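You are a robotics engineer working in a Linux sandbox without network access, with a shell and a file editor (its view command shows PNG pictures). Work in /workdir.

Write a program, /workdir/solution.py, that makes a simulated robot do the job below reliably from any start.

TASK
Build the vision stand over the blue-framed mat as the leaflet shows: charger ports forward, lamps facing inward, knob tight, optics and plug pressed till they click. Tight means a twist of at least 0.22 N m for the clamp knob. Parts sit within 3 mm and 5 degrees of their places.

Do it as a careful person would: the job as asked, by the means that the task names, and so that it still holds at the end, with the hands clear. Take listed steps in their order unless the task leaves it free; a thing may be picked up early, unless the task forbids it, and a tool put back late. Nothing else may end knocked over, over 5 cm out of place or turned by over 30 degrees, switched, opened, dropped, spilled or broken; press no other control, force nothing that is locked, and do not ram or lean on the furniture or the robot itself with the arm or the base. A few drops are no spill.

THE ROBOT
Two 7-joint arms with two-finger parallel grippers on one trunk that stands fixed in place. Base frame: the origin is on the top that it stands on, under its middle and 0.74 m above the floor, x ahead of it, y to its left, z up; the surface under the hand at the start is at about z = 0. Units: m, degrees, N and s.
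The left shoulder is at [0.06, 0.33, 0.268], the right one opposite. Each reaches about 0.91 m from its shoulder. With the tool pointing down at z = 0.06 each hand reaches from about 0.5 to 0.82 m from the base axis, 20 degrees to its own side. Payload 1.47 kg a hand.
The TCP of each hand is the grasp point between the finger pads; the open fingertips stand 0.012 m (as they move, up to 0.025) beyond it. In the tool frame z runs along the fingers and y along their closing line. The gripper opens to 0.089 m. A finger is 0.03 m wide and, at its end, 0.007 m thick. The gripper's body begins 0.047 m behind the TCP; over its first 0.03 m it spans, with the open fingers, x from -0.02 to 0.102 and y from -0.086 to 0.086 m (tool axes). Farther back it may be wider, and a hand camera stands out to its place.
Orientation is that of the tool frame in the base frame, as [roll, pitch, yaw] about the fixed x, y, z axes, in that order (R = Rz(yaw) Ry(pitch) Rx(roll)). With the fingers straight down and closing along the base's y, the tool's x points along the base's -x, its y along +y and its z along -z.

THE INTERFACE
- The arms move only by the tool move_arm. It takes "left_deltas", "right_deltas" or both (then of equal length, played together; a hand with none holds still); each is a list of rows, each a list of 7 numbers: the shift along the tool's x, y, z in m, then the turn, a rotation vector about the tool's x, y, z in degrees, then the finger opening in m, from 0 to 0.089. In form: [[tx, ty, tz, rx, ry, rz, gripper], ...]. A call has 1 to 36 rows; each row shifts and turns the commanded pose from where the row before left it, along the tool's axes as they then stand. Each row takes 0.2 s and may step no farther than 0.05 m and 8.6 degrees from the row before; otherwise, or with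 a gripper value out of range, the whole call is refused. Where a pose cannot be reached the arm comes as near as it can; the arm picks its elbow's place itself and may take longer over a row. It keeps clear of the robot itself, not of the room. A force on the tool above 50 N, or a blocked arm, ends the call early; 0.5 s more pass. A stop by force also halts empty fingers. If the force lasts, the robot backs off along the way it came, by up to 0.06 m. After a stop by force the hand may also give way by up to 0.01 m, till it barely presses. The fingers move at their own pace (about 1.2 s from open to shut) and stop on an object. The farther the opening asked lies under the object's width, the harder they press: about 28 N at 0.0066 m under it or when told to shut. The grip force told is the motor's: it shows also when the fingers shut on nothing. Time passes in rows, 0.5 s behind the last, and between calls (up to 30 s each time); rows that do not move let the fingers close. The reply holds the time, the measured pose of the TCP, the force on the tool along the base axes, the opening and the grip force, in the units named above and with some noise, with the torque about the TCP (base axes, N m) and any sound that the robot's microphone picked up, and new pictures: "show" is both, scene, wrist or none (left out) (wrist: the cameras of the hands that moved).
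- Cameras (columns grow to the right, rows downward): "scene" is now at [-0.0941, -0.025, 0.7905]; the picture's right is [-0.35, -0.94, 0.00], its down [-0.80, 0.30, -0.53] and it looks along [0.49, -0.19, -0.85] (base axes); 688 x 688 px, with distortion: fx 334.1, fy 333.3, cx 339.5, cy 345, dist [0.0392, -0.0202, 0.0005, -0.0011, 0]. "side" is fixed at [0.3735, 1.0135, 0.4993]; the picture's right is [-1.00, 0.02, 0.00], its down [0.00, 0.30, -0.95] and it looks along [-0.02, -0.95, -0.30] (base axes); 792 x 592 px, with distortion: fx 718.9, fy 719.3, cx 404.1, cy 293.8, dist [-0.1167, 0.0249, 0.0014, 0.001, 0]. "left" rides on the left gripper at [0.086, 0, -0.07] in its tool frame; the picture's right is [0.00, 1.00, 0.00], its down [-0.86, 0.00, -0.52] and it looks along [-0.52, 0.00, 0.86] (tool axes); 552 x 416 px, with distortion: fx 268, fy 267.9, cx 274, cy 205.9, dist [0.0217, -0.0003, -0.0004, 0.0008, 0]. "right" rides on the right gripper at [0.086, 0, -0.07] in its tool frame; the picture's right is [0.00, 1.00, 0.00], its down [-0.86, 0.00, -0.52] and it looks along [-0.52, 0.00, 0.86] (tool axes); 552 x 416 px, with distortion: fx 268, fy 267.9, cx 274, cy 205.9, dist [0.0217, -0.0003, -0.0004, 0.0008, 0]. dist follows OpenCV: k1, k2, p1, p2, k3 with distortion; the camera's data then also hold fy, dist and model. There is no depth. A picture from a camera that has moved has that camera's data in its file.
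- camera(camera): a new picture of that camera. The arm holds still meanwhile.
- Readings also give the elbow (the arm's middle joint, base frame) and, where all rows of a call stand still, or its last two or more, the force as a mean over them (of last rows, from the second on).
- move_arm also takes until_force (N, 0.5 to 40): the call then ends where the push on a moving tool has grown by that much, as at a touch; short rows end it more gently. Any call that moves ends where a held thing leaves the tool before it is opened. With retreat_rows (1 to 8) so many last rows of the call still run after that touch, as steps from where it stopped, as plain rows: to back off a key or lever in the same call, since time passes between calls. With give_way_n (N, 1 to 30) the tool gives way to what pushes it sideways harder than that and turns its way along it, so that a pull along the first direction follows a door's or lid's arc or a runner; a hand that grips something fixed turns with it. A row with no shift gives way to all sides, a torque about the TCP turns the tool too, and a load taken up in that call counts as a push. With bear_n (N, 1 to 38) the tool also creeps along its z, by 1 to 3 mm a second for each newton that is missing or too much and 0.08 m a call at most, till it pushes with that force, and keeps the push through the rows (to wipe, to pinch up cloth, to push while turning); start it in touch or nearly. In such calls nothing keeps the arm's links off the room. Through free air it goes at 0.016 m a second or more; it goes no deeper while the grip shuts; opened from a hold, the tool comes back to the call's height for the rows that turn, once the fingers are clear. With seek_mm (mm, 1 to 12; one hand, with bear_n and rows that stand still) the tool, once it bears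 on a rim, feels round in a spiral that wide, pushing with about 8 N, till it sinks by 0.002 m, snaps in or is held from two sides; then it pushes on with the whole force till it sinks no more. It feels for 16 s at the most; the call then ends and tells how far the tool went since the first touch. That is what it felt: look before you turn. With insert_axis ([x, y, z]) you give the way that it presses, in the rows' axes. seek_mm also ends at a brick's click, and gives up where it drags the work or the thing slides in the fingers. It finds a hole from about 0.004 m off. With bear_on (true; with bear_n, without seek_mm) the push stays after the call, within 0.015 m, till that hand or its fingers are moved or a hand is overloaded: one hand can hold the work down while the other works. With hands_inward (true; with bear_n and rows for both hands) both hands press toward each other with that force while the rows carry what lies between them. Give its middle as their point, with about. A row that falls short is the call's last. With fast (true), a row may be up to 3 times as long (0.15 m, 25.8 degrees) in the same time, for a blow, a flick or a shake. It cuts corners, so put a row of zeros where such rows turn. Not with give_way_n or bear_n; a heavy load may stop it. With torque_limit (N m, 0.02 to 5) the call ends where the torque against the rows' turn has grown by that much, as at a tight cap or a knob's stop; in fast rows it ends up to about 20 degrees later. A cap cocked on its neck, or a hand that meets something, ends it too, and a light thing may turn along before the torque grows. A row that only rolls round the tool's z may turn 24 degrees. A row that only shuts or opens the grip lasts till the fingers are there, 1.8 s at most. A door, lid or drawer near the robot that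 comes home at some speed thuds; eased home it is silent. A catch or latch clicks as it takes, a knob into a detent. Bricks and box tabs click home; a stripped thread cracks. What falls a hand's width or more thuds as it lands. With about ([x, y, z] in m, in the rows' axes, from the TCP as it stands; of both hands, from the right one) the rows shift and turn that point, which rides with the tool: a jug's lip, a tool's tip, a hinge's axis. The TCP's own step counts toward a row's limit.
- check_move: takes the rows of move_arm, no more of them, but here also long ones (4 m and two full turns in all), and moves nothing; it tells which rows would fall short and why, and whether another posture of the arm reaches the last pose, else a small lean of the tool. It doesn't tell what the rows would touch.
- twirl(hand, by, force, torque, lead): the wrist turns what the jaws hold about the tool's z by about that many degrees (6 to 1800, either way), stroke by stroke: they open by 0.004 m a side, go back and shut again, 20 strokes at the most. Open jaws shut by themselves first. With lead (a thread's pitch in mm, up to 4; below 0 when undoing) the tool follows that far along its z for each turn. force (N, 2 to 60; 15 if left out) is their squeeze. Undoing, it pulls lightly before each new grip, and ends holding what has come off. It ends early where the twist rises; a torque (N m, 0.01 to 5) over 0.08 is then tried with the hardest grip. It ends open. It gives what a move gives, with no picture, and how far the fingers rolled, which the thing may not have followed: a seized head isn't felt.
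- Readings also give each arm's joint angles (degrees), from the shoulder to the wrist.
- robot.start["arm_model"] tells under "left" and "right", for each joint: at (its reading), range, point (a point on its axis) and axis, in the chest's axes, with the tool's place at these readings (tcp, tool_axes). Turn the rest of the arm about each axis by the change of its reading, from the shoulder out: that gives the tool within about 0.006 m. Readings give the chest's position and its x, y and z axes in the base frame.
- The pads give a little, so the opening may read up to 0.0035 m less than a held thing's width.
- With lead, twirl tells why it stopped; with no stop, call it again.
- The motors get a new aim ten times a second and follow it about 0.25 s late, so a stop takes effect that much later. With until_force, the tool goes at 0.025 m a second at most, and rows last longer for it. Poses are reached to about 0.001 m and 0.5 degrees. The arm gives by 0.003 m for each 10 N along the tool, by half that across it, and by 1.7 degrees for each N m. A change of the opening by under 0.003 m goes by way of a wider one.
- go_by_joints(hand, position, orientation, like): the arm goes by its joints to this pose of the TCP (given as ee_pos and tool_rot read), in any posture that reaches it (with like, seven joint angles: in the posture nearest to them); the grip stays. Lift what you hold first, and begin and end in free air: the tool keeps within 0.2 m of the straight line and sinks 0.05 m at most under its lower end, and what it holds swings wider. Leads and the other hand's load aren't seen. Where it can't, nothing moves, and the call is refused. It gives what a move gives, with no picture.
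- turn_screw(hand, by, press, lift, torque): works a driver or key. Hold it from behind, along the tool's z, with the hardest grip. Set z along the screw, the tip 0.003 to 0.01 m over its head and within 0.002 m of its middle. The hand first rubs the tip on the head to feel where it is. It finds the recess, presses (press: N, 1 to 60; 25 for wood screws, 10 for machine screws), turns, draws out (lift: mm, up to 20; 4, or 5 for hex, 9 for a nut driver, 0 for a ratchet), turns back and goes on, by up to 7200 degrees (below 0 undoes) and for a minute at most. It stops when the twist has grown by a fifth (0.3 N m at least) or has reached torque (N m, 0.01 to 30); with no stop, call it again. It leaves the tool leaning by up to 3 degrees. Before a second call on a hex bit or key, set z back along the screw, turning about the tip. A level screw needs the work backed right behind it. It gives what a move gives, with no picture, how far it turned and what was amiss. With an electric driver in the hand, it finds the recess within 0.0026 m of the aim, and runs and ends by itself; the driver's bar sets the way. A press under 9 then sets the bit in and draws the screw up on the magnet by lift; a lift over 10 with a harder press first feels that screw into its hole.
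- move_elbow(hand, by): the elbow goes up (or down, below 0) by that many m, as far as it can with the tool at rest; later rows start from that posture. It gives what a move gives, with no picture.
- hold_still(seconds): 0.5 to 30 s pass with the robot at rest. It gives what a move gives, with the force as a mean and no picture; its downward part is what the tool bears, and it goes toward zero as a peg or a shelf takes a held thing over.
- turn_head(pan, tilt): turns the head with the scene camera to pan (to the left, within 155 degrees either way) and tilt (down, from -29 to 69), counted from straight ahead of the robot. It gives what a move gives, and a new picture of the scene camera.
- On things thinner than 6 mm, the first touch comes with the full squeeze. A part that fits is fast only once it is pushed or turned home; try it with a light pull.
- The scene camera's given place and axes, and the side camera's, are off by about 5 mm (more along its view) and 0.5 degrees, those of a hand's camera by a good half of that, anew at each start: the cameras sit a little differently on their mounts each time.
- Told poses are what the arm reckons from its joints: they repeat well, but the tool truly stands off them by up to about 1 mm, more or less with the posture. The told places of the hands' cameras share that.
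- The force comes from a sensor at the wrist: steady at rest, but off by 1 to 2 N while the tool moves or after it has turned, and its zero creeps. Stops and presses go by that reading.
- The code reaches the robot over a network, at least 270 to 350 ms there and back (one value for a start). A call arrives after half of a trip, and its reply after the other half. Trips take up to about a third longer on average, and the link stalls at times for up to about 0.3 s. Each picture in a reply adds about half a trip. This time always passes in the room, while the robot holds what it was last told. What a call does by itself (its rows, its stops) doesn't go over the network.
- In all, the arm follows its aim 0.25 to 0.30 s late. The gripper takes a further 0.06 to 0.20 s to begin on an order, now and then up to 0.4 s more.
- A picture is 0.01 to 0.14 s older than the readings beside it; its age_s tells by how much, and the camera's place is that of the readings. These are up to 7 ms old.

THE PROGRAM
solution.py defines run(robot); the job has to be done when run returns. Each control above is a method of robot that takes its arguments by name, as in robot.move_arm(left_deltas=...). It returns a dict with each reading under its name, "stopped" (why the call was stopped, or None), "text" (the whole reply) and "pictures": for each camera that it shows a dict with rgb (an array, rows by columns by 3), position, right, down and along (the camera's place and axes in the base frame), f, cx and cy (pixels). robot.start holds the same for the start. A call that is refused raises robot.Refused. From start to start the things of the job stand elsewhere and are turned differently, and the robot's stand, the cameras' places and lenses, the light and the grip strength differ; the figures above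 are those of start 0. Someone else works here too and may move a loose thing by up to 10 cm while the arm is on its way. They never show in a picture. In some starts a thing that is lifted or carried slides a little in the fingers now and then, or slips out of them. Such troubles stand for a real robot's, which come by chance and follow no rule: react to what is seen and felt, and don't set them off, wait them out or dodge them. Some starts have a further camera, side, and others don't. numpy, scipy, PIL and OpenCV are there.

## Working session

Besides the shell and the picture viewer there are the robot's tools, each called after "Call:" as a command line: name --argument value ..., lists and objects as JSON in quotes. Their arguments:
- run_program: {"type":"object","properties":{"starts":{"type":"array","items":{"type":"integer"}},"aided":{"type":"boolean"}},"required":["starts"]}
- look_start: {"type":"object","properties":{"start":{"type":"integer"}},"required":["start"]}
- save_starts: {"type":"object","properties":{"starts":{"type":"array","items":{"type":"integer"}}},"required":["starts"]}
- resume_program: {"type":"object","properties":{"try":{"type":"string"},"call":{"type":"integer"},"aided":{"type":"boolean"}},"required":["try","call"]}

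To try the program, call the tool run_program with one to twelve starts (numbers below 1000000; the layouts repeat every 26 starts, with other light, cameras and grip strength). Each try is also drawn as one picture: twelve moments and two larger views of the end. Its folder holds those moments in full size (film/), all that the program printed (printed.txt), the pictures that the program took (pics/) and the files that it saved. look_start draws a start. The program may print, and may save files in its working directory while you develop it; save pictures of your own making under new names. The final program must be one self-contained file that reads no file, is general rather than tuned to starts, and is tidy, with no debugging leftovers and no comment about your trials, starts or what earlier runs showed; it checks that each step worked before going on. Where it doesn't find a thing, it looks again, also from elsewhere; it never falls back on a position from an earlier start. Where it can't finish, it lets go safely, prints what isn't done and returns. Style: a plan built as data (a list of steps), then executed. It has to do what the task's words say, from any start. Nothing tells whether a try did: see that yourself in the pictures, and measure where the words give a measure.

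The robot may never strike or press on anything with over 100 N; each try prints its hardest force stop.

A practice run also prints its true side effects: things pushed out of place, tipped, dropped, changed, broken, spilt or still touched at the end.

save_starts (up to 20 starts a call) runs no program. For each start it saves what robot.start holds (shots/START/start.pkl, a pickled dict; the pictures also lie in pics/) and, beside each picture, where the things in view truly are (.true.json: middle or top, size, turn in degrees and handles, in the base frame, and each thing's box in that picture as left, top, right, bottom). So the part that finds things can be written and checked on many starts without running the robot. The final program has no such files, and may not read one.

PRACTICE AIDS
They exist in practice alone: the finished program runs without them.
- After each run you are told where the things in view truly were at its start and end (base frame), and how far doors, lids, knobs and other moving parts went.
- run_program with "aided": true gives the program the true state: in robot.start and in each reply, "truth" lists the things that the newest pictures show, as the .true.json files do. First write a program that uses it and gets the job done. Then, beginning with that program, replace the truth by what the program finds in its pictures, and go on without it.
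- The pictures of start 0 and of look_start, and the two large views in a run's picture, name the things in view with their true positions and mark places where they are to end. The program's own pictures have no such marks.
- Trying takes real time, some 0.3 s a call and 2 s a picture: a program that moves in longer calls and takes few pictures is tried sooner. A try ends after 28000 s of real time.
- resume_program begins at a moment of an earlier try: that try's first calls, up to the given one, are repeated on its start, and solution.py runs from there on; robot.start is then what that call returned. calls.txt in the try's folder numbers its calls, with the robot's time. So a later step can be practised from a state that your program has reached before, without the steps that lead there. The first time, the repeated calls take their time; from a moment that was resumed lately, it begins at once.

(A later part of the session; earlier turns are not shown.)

```bash
cd /workdir && cat src/50_motion.py src/60_bench.py
```

```text
# ---------------------------------------------------------------- moving the arms

REST = np.array([-115.0, -30, 0, 125, 0, 85, 0])


class Trouble(Exception):
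    """Something that was tried did not work."""


class Room:
    """What an arm must keep off: all below a floor, the wall behind the table, and a cloud of points."""

    def __init__(self, points, wall, floor):
        self.points, self.wall, self.floor = points, wall, floor
        self.tree = cKDTree(points)

    def distance(self, points, limit):
        nearest = np.minimum(self.tree.query(points, distance_upper_bound=limit)[0], limit)
        return np.min([nearest, points[..., 2] - self.floor, -apply(inverse(self.wall), points)[..., 0]], 0)

    def near(self, point, reach):
        return self.points[self.tree.query_ball_point(point, reach)]


def gaps(a, b):
    """The gap between each sphere of a (n, i, 4) and each of b (n, j, 4)."""
    squares = (np.sum(a[..., :3] ** 2, -1)[..., None] + np.sum(b[..., :3] ** 2, -1)[..., None, :]
               - 2 * a[..., :3] @ transposed(b[..., :3]))
    return np.sqrt(np.maximum(squares, 0)) - a[..., 3, None] - b[..., None, :, 3]


def wrist_flip(q):
    """0 for postures with the wrist the usual way round, else the way in which it is rolled over."""
    return np.sign(q[..., 4]) * ((q[..., 5] < 0) & (abs(q[..., 4]) > 90))


@cache
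def sparse_cloud(shape):
    return thinned(np.r_[shape.creases[0], shape.skin[0]], 14 * MM)


class Arm:
    """One arm: its readings, its clearances and its moves."""
    SELF_GAP, NEIGHBOUR_GAP, ROOM_GAP, TOOL_GAP = 14 * MM, 42 * MM, 20 * MM, 14 * MM
    PACE = np.array([1.0, 1.0, 0.8, 0.8, 0.6, 0.6, 0.4])
    MAY_MEET = (LIMB_LINKS[:, None] - LIMB_LINKS >= 3) | ((LIMB_LINKS[:, None] == 6) & (LIMB_LINKS == 4))

    def __init__(self, robot, name):
        self.robot, self.name = robot, name
        self.chain = Chain(robot.start['arm_model'][name], robot.start['chest position'])
        self.foot = Body(ARM_FOOT, pose(self.chain.shoulder * [1, 1, 0]))
        self.mount = Mount()
        self.other = None
        self.load = None
        self.opening = OPEN
        self.reckoning = pose()
        self.sounds, self.way_in = [], []
        self.read(robot.start)
        self.waiting = self.spheres(self.q)[0]

    def read(self, reply):
        position, angles, self.q, self.force, self.torque = (
            np.array(reply[f'{self.name}_{key}'], float)
            for key in ('ee_pos', 'tool_rot', 'joint angles', 'contact_force', 'ft_torque'))
        self.told = pose(position, Rotation.from_euler('xyz', angles, degrees=True).as_matrix())
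        self.width = reply[f'{self.name}_gripper_width']
        if reply.get('heard'):
            self.sounds.append(reply['heard'])
        return reply

    @property
    def holding(self):
        """Whether something keeps the fingers from closing as far as they were told to."""
        return self.width > self.opening + 2.5 * MM

    @property
    def T(self):
        """The tool's pose, in agreement with the place told for its camera in the last picture."""
        return self.told @ self.reckoning

    def picture(self, *poses):
        """Go straight through the poses, if any, and take a picture at rest."""
        if poses:
            self.glide(*poses)
        data = self.play(self.still(1), show='wrist')['pictures'][self.name]
        self.reckoning = inverse(self.told) @ camera_pose(data) @ inverse(HAND_CAMERA)
        spheres = np.r_[self.spheres(self.q)[0, LIMB_LINKS < 5], self.neighbours]
        return Picture(data, self.mount, spheres, Body(fingers_shape(round(self.width, 3)), self.T))

    # Clearances

    def spheres(self, q):
        origins, axes = self.chain.frames(q)
        middles = origins[:, LIMB_LINKS] + np.einsum('nkij,kj->nki', axes[:, LIMB_LINKS], LIMB_BEADS[:, :3])
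        return np.insert(middles, 3, LIMB_BEADS[:, 3], 2)

    @property
    def neighbours(self):
        """The mast, and the other arm where it waits while this one works."""
        return np.r_[self.other.waiting, MAST_BEADS]

    def limb_slack(self, q, room):
        """For each posture, how much more room the links have than they need."""
        own = self.spheres(q)
        limbs = own[:, (LIMB_LINKS > 0) & (LIMB_LINKS < 6)]
        return np.min([gaps(own, own)[:, self.MAY_MEET].min(1) - self.SELF_GAP,
                       gaps(own, self.neighbours).min((1, 2)) - self.NEIGHBOUR_GAP,
                       (room.distance(limbs[..., :3], 0.09) - limbs[..., 3]).min(1) - self.ROOM_GAP], 0)

    def tool_slack(self, positions, rotations, room, opening=None, load=None):
        """For each tool pose, how much more room the gripper and its load have than they need."""
        points = sparse_cloud(gripper_shape(round(opening or self.width, 2)))
        load = load or self.load
        if load:
            points = np.r_[points, apply(load.T, sparse_cloud(load.shape))]
        points = points @ transposed(rotations) + positions[..., None, :]
        return room.distance(points, 0.03).min(-1) - self.TOOL_GAP

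    def slack(self, q, room):
        origins, axes = self.chain.frames(q)
        return np.minimum(self.limb_slack(q, room), self.tool_slack(origins[:, 6], axes[:, 6], room))

    def trace(self, q, poses, room, leeway=0.0):
        """The posture that the arm ends in if its tool goes through the poses, or None if it cannot."""
        path = [q]
        for T in poses[::-3][::-1]:
            path.append(self.chain.follow(path[-1], T))
            if path[-1] is None or abs(path[-1] - path[-2]).max() > 60:
                return None
        return path[-1] if self.limb_slack(np.array(path), room).min() > -leeway else None

    def postures(self, poses, room, flip=None):
        """Postures at the first pose from which the tool can go on through the others, the best first.

        Each comes with a measure of its awkwardness.
        """
        options = self.chain.postures(poses[-1], 7.0)
        options = options if flip is None else options[wrist_flip(options) == flip]
        if not len(options):
            return
        slack = self.limb_slack(options, room)
        ends = np.minimum(options - self.chain.low, self.chain.high - options)
        awkward = (2 * ramp(slack, 0.02, 0) + np.sum(ramp(ends, 20, 0) ** 2, 1) + ramp(options[:, 3], 55, 25)
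                   + 0.5 * ramp(abs(options[:, 1]), 12, 0) + 0.5 * ramp(abs(options[:, 5]), 15, 0)
                   + 2 * ramp(options[:, 3], 155, 172) + 2 * ramp(options[:, 1], -55, -90)
                   + ramp(abs(options[:, 0]), 115, 160) + np.sum((options[:, [2, 4]] / 120) ** 2, 1))
        travel = np.linalg.norm((options - self.q) * self.PACE, axis=1) / 250
        for index in [i for i in np.argsort(awkward + travel) if slack[i] > 0][:12:2]:
            if (q := self.trace(options[index], poses[-2::-1], room)) is not None:
                yield q, awkward[index]

    # Moves through free air

    def route(self, goal, room):
        """Postures that lead to the goal along clear straight lines of the joints, or None."""
        floor = np.minimum(self.slack(np.array([self.q, goal]), room) - MM, 0)

        def clear(a, b):
            line = np.linspace(a, b, 2 + int(np.linalg.norm((b - a) * self.PACE) / 2))
            nearness = [ramp(np.linalg.norm((line - end) * self.PACE, axis=1), 25, 8) for end in (self.q, goal)]
            needed = np.min(floor[:, None] * nearness, 0)
            return all(np.all(self.slack(line[part], room) >= needed[part])
                       for part in (slice(len(line) // 2 % 5, None, 5), slice(None)))

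        def raised(q):
            higher = self.chain.follow(q, shift(z=0.1) @ self.chain.forward(q))
            return [[q]] + ([[q, higher]] if higher is not None and clear(q, higher) else [])

        def nearest(tree, q):
            return min(tree, key=lambda branch: np.linalg.norm((branch[-1] - q) * self.PACE))

        def shortened(path):
            if len(path) == 1:
                return []
            skip = next(i for i in range(len(path) - 1, 0, -1) if i == 1 or clear(path[0], path[i]))
            return [path[skip]] + shortened(path[skip:])

        if clear(self.q, goal):
            return [goal]
        trees = raised(self.q), raised(goal)
        for out, back in itertools.product(*trees):
            if len(out + back) > 2 and clear(out[-1], back[-1]):
                return shortened(out + back[::-1])
        random = np.random.default_rng(0)
        for count in range(300):
            aim = self.q + random.random() * (goal - self.q)
            if self.load:
                aim = self.chain.follow(aim, pose(0.08 * (random.normal(size=3) + EZ)) @ self.chain.forward(aim))
            else:
                aim[1:6] += random.random() * (REST[1:6] - aim[1:6])
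                aim = np.clip(aim + random.normal(size=7) * (6 + count / 12), self.chain.low + 15, self.chain.high - 15)
            if aim is None or self.slack(aim, room)[0] < 0:
                continue
            branches = [nearest(tree, aim) for tree in trees]
            reached = [clear(branch[-1], aim) for branch in branches]
            if all(reached):
                return shortened(branches[0] + [aim] + branches[1][::-1])
            for tree, branch in itertools.compress(zip(trees, branches), reached):
                tree.append(branch + [aim])
        return None

    def legs(self, a, b):
        """Cut a line of the joints into legs on which the tool keeps near a straight line."""
        tcp = self.chain.frames(np.linspace(a, b, 9))[0][:, 6]
        bulge = np.linalg.norm(tcp - np.linspace(tcp[0], tcp[-1], 9), axis=1).max()
        if bulge < 0.12 and tcp[:, 2].min() > min(tcp[0, 2], tcp[-1, 2]) - 0.03:
            return [b]
        return self.legs(a, (a + b) / 2) + self.legs((a + b) / 2, b)

    def swing(self, q):
        """Go to a posture by the joints or, if that is refused, along the tool's path."""
        T = self.chain.forward(q)
        angles = Rotation.from_matrix(T[:3, :3]).as_euler('xyz', degrees=True)
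        try:
            reply = self.read(self.robot.go_by_joints(
                hand=self.name, position=T[:3, 3].tolist(), orientation=angles.tolist(), like=q.tolist()))
        except self.robot.Refused:
            line = np.linspace(self.q, q, 2 + int(abs(q - self.q).max() / 12))
            return self.glide(*map(self.chain.forward, line[1:]), step=0.04, swing=8.0)
        if reply['stopped']:
            raise Trouble(f'the {self.name} arm was stopped: {reply["stopped"]}')

    def travel(self, goal, room):
        """Go to a posture by a clear route, which is planned anew where the arm has strayed from it.

        Tells whether the tool got there.
        """
        for _ in range(4):
            route = self.route(goal, room)
            if route is None:
                break
            for q in [q for a, b in itertools.pairwise([self.q] + route) for q in self.legs(a, b)]:
                self.swing(q)
                if abs(self.spheres(q) - self.spheres(self.q)).max() > 0.03:
                    break
            if np.all(np.less(apart(self.T, self.chain.forward(goal)), (0.012, 4))):
                return True
        return False

    def park(self, room):
        if abs(self.q - REST).max() > 20:
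            self.travel(REST, room)
        self.waiting = self.spheres(self.q)[0]

    # Straight moves

    def rows(self, *poses, step=0.02, swing=6.0):
        """Rows that lead from where the tool is through the poses."""
        rows = []
        for a, b in itertools.pairwise((self.T, *poses)):
            distance, angle = apart(a, b)
            count = int(max(1, np.ceil(distance / step), np.ceil(angle / swing)))
            whole = step_of(inverse(a) @ b)
            for i in range(count):
                row = step_of(inverse(nudge(whole * i / count)) @ nudge(whole * (i + 1) / count))
                rows.append([*row[:3].tolist(), *np.degrees(row[3:]).tolist(), self.opening])
        return rows

    def still(self, count):
        return [[0.0] * 6 + [self.opening]] * count

    def play(self, rows, **options):
        for first in range(0, len(rows), 36):
            reply = self.read(self.robot.move_arm(**{f'{self.name}_deltas': rows[first:first + 36]}, **options))
            if reply['stopped']:
                break
        return reply

    def glide(self, *poses, rest=0, **pace):
        reply = self.play(self.rows(*poses, **pace) + self.still(rest))
        if reply['stopped'] or 'out of reach' in reply['text']:
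            raise Trouble(f'the {self.name} arm fell short: {reply["stopped"] or "out of reach"}')

    def feel(self, *poses, force, step):
        """Go slowly through the poses till the tool meets something."""
        self.play(self.rows(*poses, step=step), until_force=force)

    def withdraw(self):
        """Go back up the way that the tool came down."""
        way, self.way_in = [T for T in self.way_in[::-1] if T[2, 3] > self.T[2, 3] + 0.012], []
        if way:
            self.glide(shift(z=0.01) @ self.T, *way)

    def grip(self, opening):
        self.opening = float(np.clip(opening, 0, OPEN))
        self.play(self.still(3))


# ---------------------------------------------------------------- the workplace as seen

def views(target, distance, azimuths, slants):
    """Camera poses that look at the target toward these azimuths, slanted so far from straight down."""
    return [pose(target) @ turn(EZ, azimuth + 90) @ turn(EX, 180 - slant) @ shift(z=-distance)
            for slant in slants for azimuth in azimuths]


class Bench:
    """Both arms, and what is known of the workplace."""

    def __init__(self, robot):
        self.robot = robot
        self.arms = left, right = Arm(robot, 'left'), Arm(robot, 'right')
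        left.other, right.other = right, left
        self.plate = self.active = None
        self.loose, self.built, self.mistakes, self.last_seen, self.handicaps = [], {}, [], {}, {}
        self.things, self.set_aside = np.zeros((0, 3)), set()

    def furniture(self):
        return ([Body(shape, self.plate.T @ T) for shape, T in FURNITURE]
                + [Body(MAST_FOOT, pose())] + [arm.foot for arm in self.arms])

    def bodies(self):
        return [self.plate] + self.furniture() + self.loose + list(self.built.values())

    def others(self, part):
        return [body for body in self.bodies() if body is not part]

    def clutter(self):
        """The points of things that are none of the known bodies."""
        known = cKDTree(np.vstack([body.cloud[:, :2] for body in self.bodies()]))
        return self.things[known.query(self.things[:, :2])[0] > 7 * MM]

    def host(self, step):
        return next((part for part in self.built.values() if part.kind is step.host), self.plate)

    def missing(self):
        """The kinds of the parts that are neither built in nor known to lie somewhere."""
        return list((Counter(KIT) - Counter(part.kind for part in [*self.loose, *self.built.values()])).elements())

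    def forget(self, part):
        self.things = self.clutter()
        self.last_seen[part.kind] = part.middle
        self.loose.remove(part)

    def floor(self, load=None):
        """The height under which a loose part may be anywhere."""
        held = [load] + [arm.load for arm in self.arms]
        kinds = {step.kind for step in PLAN if step not in self.built} - {part.kind for part in held if part}
        return max([0.07] + [kind.shape.high[2] + 6 * MM for kind in kinds])

    def room(self, floor=None):
        return Room(np.vstack([body.cloud for body in self.bodies()]), self.plate.T @ WALL, floor or self.floor())

    def look(self, eyes, arms=None, ease=1.0):
        """A picture from the first of these camera poses that one of the arms takes with ease, or None."""
        room = self.room()
        for eye in eyes:
            T = eye @ inverse(HAND_CAMERA)
            if self.arms[0].tool_slack(T[:3, 3], T[:3, :3], room, OPEN) < 0:
                continue
            options = [(*posture, arm) for arm in arms or self.handicaps
                       for posture in itertools.islice(arm.postures([T], room), 1)]
            for q, awkward, arm in sorted(options, key=lambda o: o[1] + 0.4 * (o[2] is not self.active)):
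                if awkward < ease and self.use(arm).travel(q, room):
                    if arm.opening < OPEN:
                        arm.grip(OPEN)
                    return arm.picture()
        return None

    def circle(self, point, distance, azimuth=0.0):
        """Pictures of a point from all round it, as far as the arms can get there."""
        return [picture for side in (45, 135, 225, 315) if (picture := self.look(
            views(point, distance, azimuth + side + np.array([0, -25, 25]), (30, 18, 6)), ease=1.5))]

    def use(self, arm):
        arm.other.park(self.room())
        self.active = arm
        return arm

    def table_points(self):
        """A grid over the part of the table where loose things can be."""
        grid = lattice(TABLE_LOW, TABLE_HIGH, 0.02)
        points = apply(self.plate.T, grid[(grid[:, 0] < 0.2) | (abs(grid[:, 1]) > 0.21)])
        return points[np.all([body.distance(points) > 0 for body in self.furniture()], 0)]

    def explore(self, pictures, points, interest):
        """Take the picture that adds most to what the pictures show of the points."""
        for picture in pictures:
            near = ramp(np.linalg.norm(points - picture.eye, axis=1), 0.55, 0.35)
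            framed = picture.within(picture.project(points))
            interest = interest * (1 - near * (0.25 * framed + 0.4 * picture.shows(points, self.furniture())))
        targets = thinned(points[interest > 0.3 * interest.max()], 0.1)
        eyes = [eye for target in targets for eye in views(target, 0.33, range(0, 360, 45), (15, 35))]

        def gain(eye):
            x, y, z = apply(inverse(eye), points).T
            framed = (abs(x) < 0.95 * z) & (y > -0.7 * z) & (y < 0.3 * z)
            fresh = min([1] + [np.linalg.norm(eye[:3, 3] - picture.eye) for picture in pictures])
            return interest @ (framed * ramp(np.sqrt(x * x + y * y + z * z), 0.55, 0.35)) * ramp(fresh, 0, 0.15)

        return self.look(sorted(eyes, key=gain, reverse=True))

    def calibrate(self, arm, pictures):
        """Find how the arm's camera sits on its mount, and where the plate is, from views all round it."""
        matches = []
        for picture in pictures:
            poses, _ = stencil_of(PLATE).climb(self.plate.T[None], [picture], (6, 6, 0, 0, 0, 1.5))
            alone = fit(Body(PLATE, poses[0]), [picture], (9, 9, 9, 2, 2, 2), reaches=(6, 4, 2, 2))
            matches.append(Match(Body(PLATE, alone), picture, 2))
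        level = shift(*self.plate.T[:2, 3], DECK) @ turn(EZ, heading(self.plate.T[:, 0]))

        def misses(x):
            arm.mount.error = nudge(x[:6])
            return np.concatenate([match.misses(level @ nudge(x[6:])) for match in matches])

        x, weights = np.zeros(12), np.concatenate([match.weights for match in matches]) / 20
        for tolerance in (20, 5, 1, 1):
            x = solve(misses, weights, x, [4 * MM] * 3 + [0.01] * 3 + [0.1, 0.1, 0.5 * MM, 1e-3, 1e-3, 0.1], tolerance)
        self.plate = Body(PLATE, level @ nudge(x[6:]))
        return np.median(abs(misses(x)))

    def search(self, places, pictures, count):
        """Bring up to date what is known to be at the places, from these pictures and more, up to the count."""
        x, y, _ = apply(inverse(self.plate.T), places).T
        interest = 0.05 + ramp(y, 0.48, 0.36) * ramp(x, -0.4, -0.3)
        while len(pictures) < count and (picture := self.explore(pictures, places, interest)):
            pictures = pictures + [picture]
        for part in [part for part in self.loose if among(part.middle[None], places)[0]]:
            others = self.others(part)
            if len(best_views(part.cloud, pictures, others)) > 1 and settle(part, pictures, others).rating < SURE:
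                self.forget(part)
        self.things = np.r_[self.things[~among(self.things, places)], find_clutter(pictures, places)]
        found = find_parts(self.missing(), pictures, places, self.bodies(), self.mistakes)
        log('found', len(pictures), [(p.kind.name, round(p.rating, 2), np.round(p.middle * 1e3), round(p.tilt)) for p in found])
        self.loose += found

    def search_round(self, point, reach):
        places = self.table_points()
        places = places[np.linalg.norm((places - point)[:, :2], axis=1) < reach]
        if len(places):
            self.search(places, self.circle(point * [1, 1, 0], 0.33), 4)

    def study(self, part):
        """The part as it is seen from close by and from all round."""
        others = self.others(part)
        pictures = self.circle(part.middle, self.floor() + 0.16, heading(part.T[:, 0]))
        pictures += part.pictures[:max(3 - len(pictures), 0)]
        options = [settle(part, pictures, others)]
        if options[0].rating < 0.55 or part.tilt > 1:
            options += find_parts([part.kind], pictures, part.cloud, others, self.mistakes)
        seen = oriented(max(options, key=lambda option: option.rating), pictures, others)
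        log('study', part.kind.name, len(pictures), [round(o.rating, 2) for o in options], np.round(seen.off(part.T), 4), round(seen.tilt), seen.middle * 1e3, truth_near(self.robot, seen))
        return replace(seen, studied=True)

    def locate(self, kind):
        """A loose part of that kind. If none is known for sure, it is sought where it was, then everywhere."""
        searches = [lambda: self.search_round(self.last_seen.get(kind, self.plate.middle), 0.16),
                    lambda: self.search(self.table_points(), [], 11)]
        while True:
            part = max((part for part in self.loose if part.kind is kind), key=lambda part: part.rating, default=None)
            if part and not part.studied and (part.rating < 0.5 or part.tilt > 1 or kind in TWO_FACED):
                seen = self.study(part)
                self.forget(part)
                (self.loose if seen.rating > LEAST_RATING else self.mistakes).append(seen)
            elif part and (part.rating > SURE or not searches):
                return part
            elif searches:
                searches.pop(0)()
            else:
                raise Trouble(f'the {kind.name} is not to be found')

    def survey(self):
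        """Find the plate, calibrate the cameras of both hands on it, and find the loose parts."""
        self.plate = find_plate([Picture(self.robot.start['pictures'][name], Mount()) for name in ('scene', 'left', 'right')])
        overview = []
        for arm in self.arms:
            middle = self.plate.T[:3, 3]
            azimuths = heading(middle - self.use(arm).chain.shoulder) + np.array([0, -20, 20, -40, 40])
            pictures = [self.look(views(middle, 0.32, azimuths + aside, (slant, slant + 10, slant - 10)), [arm])
                        for aside, slant in ((-80, 25), (0, 42), (80, 25), (170, 15))]
            pictures = [picture for picture in pictures if picture]
            if len(pictures) >= 3:
                misfit = self.calibrate(arm, pictures)
                log('calibrated', arm.name, len(pictures), misfit, step_of(arm.mount.error) * 1e3)
                overview += pictures
                self.handicaps[arm] = 0.0
        self.search(self.table_points(), overview, len(overview) + 10)
```

```bash
cd /workdir && cat src/70_grasp.py
```

```text
# ---------------------------------------------------------------- choosing grasps

AZIMUTHS = range(0, 360, 15)
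PITCHES = (0, 15, -15, 30, -30, 45, -45, 60, -60, 90, -90, 75, -75, 110, -110, 135, -135, 180)
# How far the pads sit aside of the handle's middle, and how far their tips pass it.
OFFSETS = np.mgrid[-0.015:0.0151:0.002 * 1.25, 0:1, -0.006:0.0201:0.002].reshape(3, -1).T
LEAST_GAP = 2.5 * MM
KEEP_OUT = Shape(rod(140, 0, 200, 'any'), spacing=10)


def slackness(face):
    """For each of OFFSETS, how poorly a pad holds a face, whose points are given in the tool's axes."""
    x, _, z = np.moveaxis(face - OFFSETS[:, None], -1, 0)
    inside = np.min([PAD_WIDTH * MM / 2 - abs(x), -z, PAD_LENGTH * MM + z], 0)
    weights = ramp(inside, 0, MM) + 1e-9
    weights /= weights.sum(1, keepdims=True)
    spread = np.sqrt(np.maximum(weights @ np.sum(face ** 2, 1) - np.sum((weights @ face) ** 2, 1), 0))
    cost = (2 * ramp(spread, 4.2 * MM, MM) + 1.5 * ramp(inside.max(1), 13 * MM, 3 * MM)
            + abs(OFFSETS[:, 0]) / 0.02 + abs(OFFSETS[:, 2] - 0.01) / 0.05)
    return np.where(inside.max(1) > 2.4 * MM, cost, np.inf)


@dataclass(frozen=True)
class Grasp:
    """A way to hold a kind of part by its handle: round its axis by the azimuth, leaning from it by the pitch."""
    kind: Kind
    azimuth: int
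    pitch: int
    exact = True

    @property
    def width(self):
        return round(2 * self.kind.handle.half[int(self.azimuth % 180 == 0)], 4)

    @cache
    def frame(self):
        """The middle of what is held, with the tool's axes, in the part's frame."""
        handle = self.kind.handle
        return (shift(*handle.at, (handle.bottom + handle.top) / 2) @ turn(EZ, self.azimuth) @ DOWN
                @ turn(EY, self.pitch))

    def tool(self, offset=(0, 0, 0)):
        """The tool's pose in the part's frame."""
        return self.frame() @ pose(offset - tip_reach(self.width) * EZ)

    def twins(self):
        """The grasps that the part's symmetry makes the same as this one."""
        period = 360 // self.kind.sides if self.kind.sides else AZIMUTHS.step
        return [replace(self, azimuth=azimuth) for azimuth in range(self.azimuth % period, 360, period)]

    def faces(self):
        handle = self.kind.handle
        flat, half = handle.half[int(self.azimuth % 180 != 0)] - handle.corner, (handle.top - handle.bottom) / 2
        face = np.mgrid[-flat:flat + 1e-6:MM, 0:1, -half:half + 1e-6:MM].reshape(3, -1).T
        return [apply(turn(EY, -self.pitch), face)]

    @cache
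    def looseness(self):
        """For each of OFFSETS, how poorly the pads hold; infinite where the gripper is in the part's way."""
        clear = clearance(self.tool(), self.width + 2 * LEAST_GAP, Body(self.kind.shape, pose()), OFFSETS)
        return np.where(clear > 0, np.mean([slackness(face) for face in self.faces()], 0), np.inf)


@dataclass(frozen=True)
class Pinch(Grasp):
    """A hold from straight above on whatever the pads meet of a part. It may turn the part a little."""
    part: Part
    exact = False

    @cached_property
    def touch(self):
        """The frame of the hold, and the points that each pad meets first in that frame."""
        frame = inverse(self.part.T) @ pose(self.part.cloud.mean(0)) @ turn(EZ, self.azimuth) @ DOWN
        points = apply(inverse(frame), np.r_[self.kind.shape.skin[0], self.kind.shape.creases[0]])
        points = points[abs(points[:, 0]) < PAD_WIDTH * MM / 2]
        faces = [points[side * points[:, 1] > np.max(side * points[:, 1]) - 1.5 * MM] for side in (1, -1)]
        middle = np.mean([face.mean(0) for face in faces], 0)
        return frame @ pose(middle), [(face - middle) * [1, 1, 0] for face in faces]

    @property
    def width(self):
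        return round(2 * self.faces()[0][:, 1].max(), 3)

    def frame(self):
        return self.touch[0]

    def faces(self):
        return self.touch[1]

    def twins(self):
        return [self]


def grasps_of(part, yaw):
    kind = part.kind
    grasps = [Grasp(kind, azimuth, pitch) for pitch in PITCHES for azimuth in AZIMUTHS[::6 if kind.sides else 1]]
    pinches = [Pinch(kind, yaw + azimuth, 0, part.at(part.T)) for azimuth in range(0, 360, 10)]
    return grasps + [pinch for pinch in pinches if pinch.width < OPEN - 2 * LEAST_GAP]


@cache
def gripper_points(opening):
    """Points on the gripper, and how far each must keep off things."""
    fingers, whole = fingers_shape(opening).cloud, thinned(gripper_shape(opening).cloud, 8 * MM)
    points = np.r_[fingers[fingers[:, 2] > -0.025], whole[whole[:, 2] <= -0.025]]
    return points, 0.8 * MM + 6 * MM * ramp(points[:, 2], 0, -0.07)


def clearance(tool, opening, body, offsets=np.zeros((1, 3))):
    """How much more room than it needs the gripper has from the body, at each offset of the tool."""
    points, margins = gripper_points(opening)
    points, offsets = apply(tool, points), offsets @ tool[:3, :3].T
    near = body.distance(points + offsets.mean(0)) - margins < 0.01 + np.linalg.norm(offsets - offsets.mean(0), axis=1).max()
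    return np.min(body.distance(points[near] + offsets[:, None]) - margins[near], 1, initial=0.01)


class Table:
    @staticmethod
    def distance(points):
        return points[..., 2] - 0.6 * MM


class Clutter:
    """Points at which things of unknown kinds seem to be."""

    def __init__(self, points):
        self.tree = cKDTree(points)

    def distance(self, points):
        return self.tree.query(points, distance_upper_bound=0.05)[0] - 2 * MM


class Site:
    """A part where it is to be taken up or set down, with all that is round it."""
    exact, onward = True, 0.0

    def __init__(self, part, bodies, bench, cost=0.0):
        self.part, self.bench, self.cost = part, bench, cost
        self.bodies = part.beside(bodies + [Body(KEEP_OUT, arm.foot.T) for arm in bench.arms], 0.2)
        self.lean, self.crowding, self.paths, self.access = map(cache, (self.lean, self.crowding, self.paths, self.access))

    @cached_property
    def room(self):
        return self.bench.room(floor=0.012)

    @cached_property
    def clutter(self):
        return Clutter(self.bench.clutter())

    def lean(self, grasp):
        """How hard the tool's lean makes that grasp here."""
        _, across, along = self.part.T[2, :3] @ grasp.frame()[:3, :3]
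        lean = np.degrees(np.arccos(np.clip(-along, -1, 1)))
        if lean > (66 if grasp.exact else 35) or abs(across) > 0.65:
            return np.inf
        return (lean / 45) ** 2 + lean / 90 + 5 * abs(across) + 0.5 * (not grasp.exact)

    def tightness(self, tool, opening, offsets):
        """For each offset, how hard it is to keep the gripper clear; infinite where it is not."""
        cost = np.zeros(len(offsets))
        for body in (Table, *self.bodies, self.clutter):
            free = np.isfinite(cost)
            if free.any():
                room = clearance(tool, opening, body, offsets[free])
                blocked = 4 if body is self.clutter else np.inf
                cost[free] += np.where(room > 0, ramp(room, 0.01, 0) ** 3, blocked)
        return cost

    def crowding(self, grasp):
        """For each of OFFSETS, how hard that grasp is here."""
        cost = grasp.twins()[0].looseness() / 2 + self.lean(grasp)
        free = np.isfinite(cost)
        cost[free] += self.tightness(self.part.T @ grasp.tool(), grasp.width + 2 * LEAST_GAP, OFFSETS[free])
        return cost

    def opening(self, grasp, index):
        """How wide the fingers can open here."""
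        openings = [round(min(grasp.width + 2 * gap, OPEN), 4) for gap in (0.007, 0.005, 0.0035, LEAST_GAP)]
        costs = [self.tightness(self.part.T @ grasp.tool(), opening, OFFSETS[[index]])[0] for opening in openings]
        return next(opening for opening, cost in zip(openings, costs) if cost <= costs[-1] + 0.3)

    def paths(self, grasp, index):
        """Ways from free air down to the grasp: straight, or slanting in toward the nearest arm's foot."""
        tool = self.part.T @ grasp.tool(OFFSETS[index])
        away = unit(min(((tool[:3, 3] - arm.foot.middle) * [1, 1, 0] for arm in self.bench.arms), key=np.linalg.norm))
        lifts = np.arange(0, max(self.bench.floor(self.part) + 0.02 - self.part.cloud[:, 2].min(), 0.07) + 0.02, 0.02)
        paths = [[pose(lift * EZ + max(lift - 0.02, 0) * slant * away) @ tool for lift in lifts[::-1]]
                 for slant in (0, 0.4, 0.9)]
        return [path for path in paths if all(
            clearance(tool, grasp.width + 2 * LEAST_GAP, body, (inverse(tool) @ path)[:-1, :3, 3]).min() > 0
            for body in self.bodies)]

    def access(self, arm, flip, grasp, index):
        """The arm's way down to the grasp: how awkward it is, and its poses."""
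        for path in self.paths(grasp, index):
            for _, awkward in arm.postures(path, self.room, flip):
                return awkward, path
        return np.inf, None


class Seat(Site):
    """A part's place in the stand. With a lift, it is let go that far above it, once it has found the way in."""

    def __init__(self, step, part, bench, lift):
        cost = (1 if step.finish == 'rest' else 3) + lift / (2 * step.depth * MM) if lift else 0
        super().__init__(part.at(shift(z=lift) @ step.goal(bench.host(step))), bench.others(part), bench, cost)
        self.step, self.lift = step, lift


class Spare(Site):
    """A free place, from which a part can be taken to one of its seats with another grasp."""

    def __init__(self, part, T, bench, seats):
        moved = part.at(T)
        facing = max(unit(arm.foot.middle - moved.middle)[:2] @ T[:2, 2] for arm in bench.handicaps)
        super().__init__(moved, bench.others(part), bench, 4 + moved.tilt / 12 - 2 * facing)
        self.seats, self.exact = seats, angle_between(moved.top_side, part.top_side) > 1

    @cached_property
    def onward(self):
        """How much harder than allowed for it is to go on from here."""
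        move = choose_move(self, self.seats, self.bench.handicaps, [], 4 + self.cost)
        return (max(move.cost + 1.5 - self.cost, 0) if move else 8) if self.seats else 0


def spares(part, bench, seats=()):
    """Sites at the roomiest places on the table or the plate, for the part as it lies or turned toward upright."""
    places = bench.table_points()
    places[:, 2] = DECK * (bench.plate.distance(places + DECK / 2 * EZ) < 0)
    taken = np.vstack([body.cloud for body in bench.others(bench.plate)]
                      + [bench.clutter(), apply(bench.plate.T, PLATE.creases[0][PLATE.creases[3] != 'blue'])])
    room = cKDTree(taken[:, :2]).query(places[:, :2])[0] - part.shape.radius
    x, y, _ = apply(inverse(bench.plate.T), places).T
    reaches = np.array([np.linalg.norm(places - arm.foot.T[:3, 3], axis=1) for arm in bench.handicaps])
    merit = (np.where(places[:, 2] > 0, ramp(room, 0.005, 0.025), ramp(room, 0.01, 0.06))
             * ramp(x, -0.34, -0.26) * ramp(y, -0.3, -0.22) * ramp(y, 0.42, 0.34)
             * np.sum(ramp(reaches, 0.2, 0.32) * ramp(reaches, 0.7, 0.6), 0) ** 0.5)
    sideways = [turn(EY, 90) @ turn(EZ, roll) for roll in range(0, 360 // (part.kind.sides or 4), 90)]
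    attitudes = [pose(rotation=levelled(part).T[:3, :3])] + [pose()] * (part.tilt > 40) + sideways * (part.tilt > 130)
    sites = []
    while merit.max() > 0 and len(sites) < 3:
        place = places[merit.argmax()]
        merit = merit * (np.linalg.norm(places - place, axis=1) > 0.12)
        poses = [pose(place) @ turn(EZ, yaw) @ T @ pose(-part.shape.middle) for T in attitudes
                 for yaw in range(0, 360 if part.kind.sides or abs(T[2, 2]) < 0.9 else 1, 45)]
        sites.append([Spare(part, T, bench, seats) for T in stencil_of(part.shape).standing(np.array(poses), place[2])])
    return sum(sites, [])


@dataclass
class Move:
    """One arm takes a part from one site to another. The two grasps are the same to a symmetric part."""
    cost: float
    arm: Arm
    flip: int
    index: int
    source: Site
    take: Grasp
    target: Site
    give: Grasp


def choose_move(source, targets, handicaps, failed, limit):
    """The easiest move from the source to one of the targets, or None.

    A move is chosen in stages, each of which turns a guessed cost into a known one. Every round takes the
    most hopeful move of each stage one stage further. The longer the search, the less it insists on the best.
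    """
    def takes():
        for take in grasps_of(source.part, heading(source.bench.plate.T[:, 0])):
            yield source.lean(take) + min(target.cost for target in targets) + 2.2, gives(take)

    def gives(take):
        for target in targets:
            for give in take.twins() if take.exact or not target.exact else ():
                yield source.crowding(take).min() + target.lean(give) + target.cost + 1.7, hands(take, target, give)

    def hands(take, target, give):
        costs = source.crowding(take) + target.crowding(give) + target.cost
        for (arm, handicap), flip in itertools.product(handicaps.items(), (0, 1, -1)):
            move = Move(costs.min() + handicap + abs(flip), arm, flip, costs.argmin(), source, take, target, give)
            yield move.cost + 1.2, reaches(move, [(source, take), (target, give)])

    def reaches(move, ends):
        (site, grasp), *rest = ends
        tool = site.part.T @ grasp.tool(OFFSETS[move.index])
        alike = sum(arm is move.arm and np.all(np.less(apart(tool, T), (0.02, 20))) for arm, T in failed)
        move.cost += site.access(move.arm, move.flip, grasp, move.index)[0] + 1.5 * alike
        yield move.cost + 0.6 * len(rest), reaches(move, rest) if rest else sequel(move)

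    def sequel(move):
        move.cost += move.target.onward
        yield move.cost, move

    queues, order = [[(0, 0, takes())] if targets else [], [], [], [], [], [], [(limit, 0, None)]], itertools.count(1)
    while True:
        effort = sum(site.access.cache_info().misses + site.crowding.cache_info().misses / 3
                     for site in (source, *targets))
        cost, _, best = queues[-1][0]
        bound = cost / (1 + effort / 500) if best else cost
        if not any(queue and queue[0][0] < bound for queue in queues[:-1]):
            return best
        for queue, following in itertools.pairwise(queues):
            if queue and queue[0][0] < bound:
                for estimate, choice in heapq.heappop(queue)[2]:
                    heapq.heappush(following, (estimate, next(order), choice))
```

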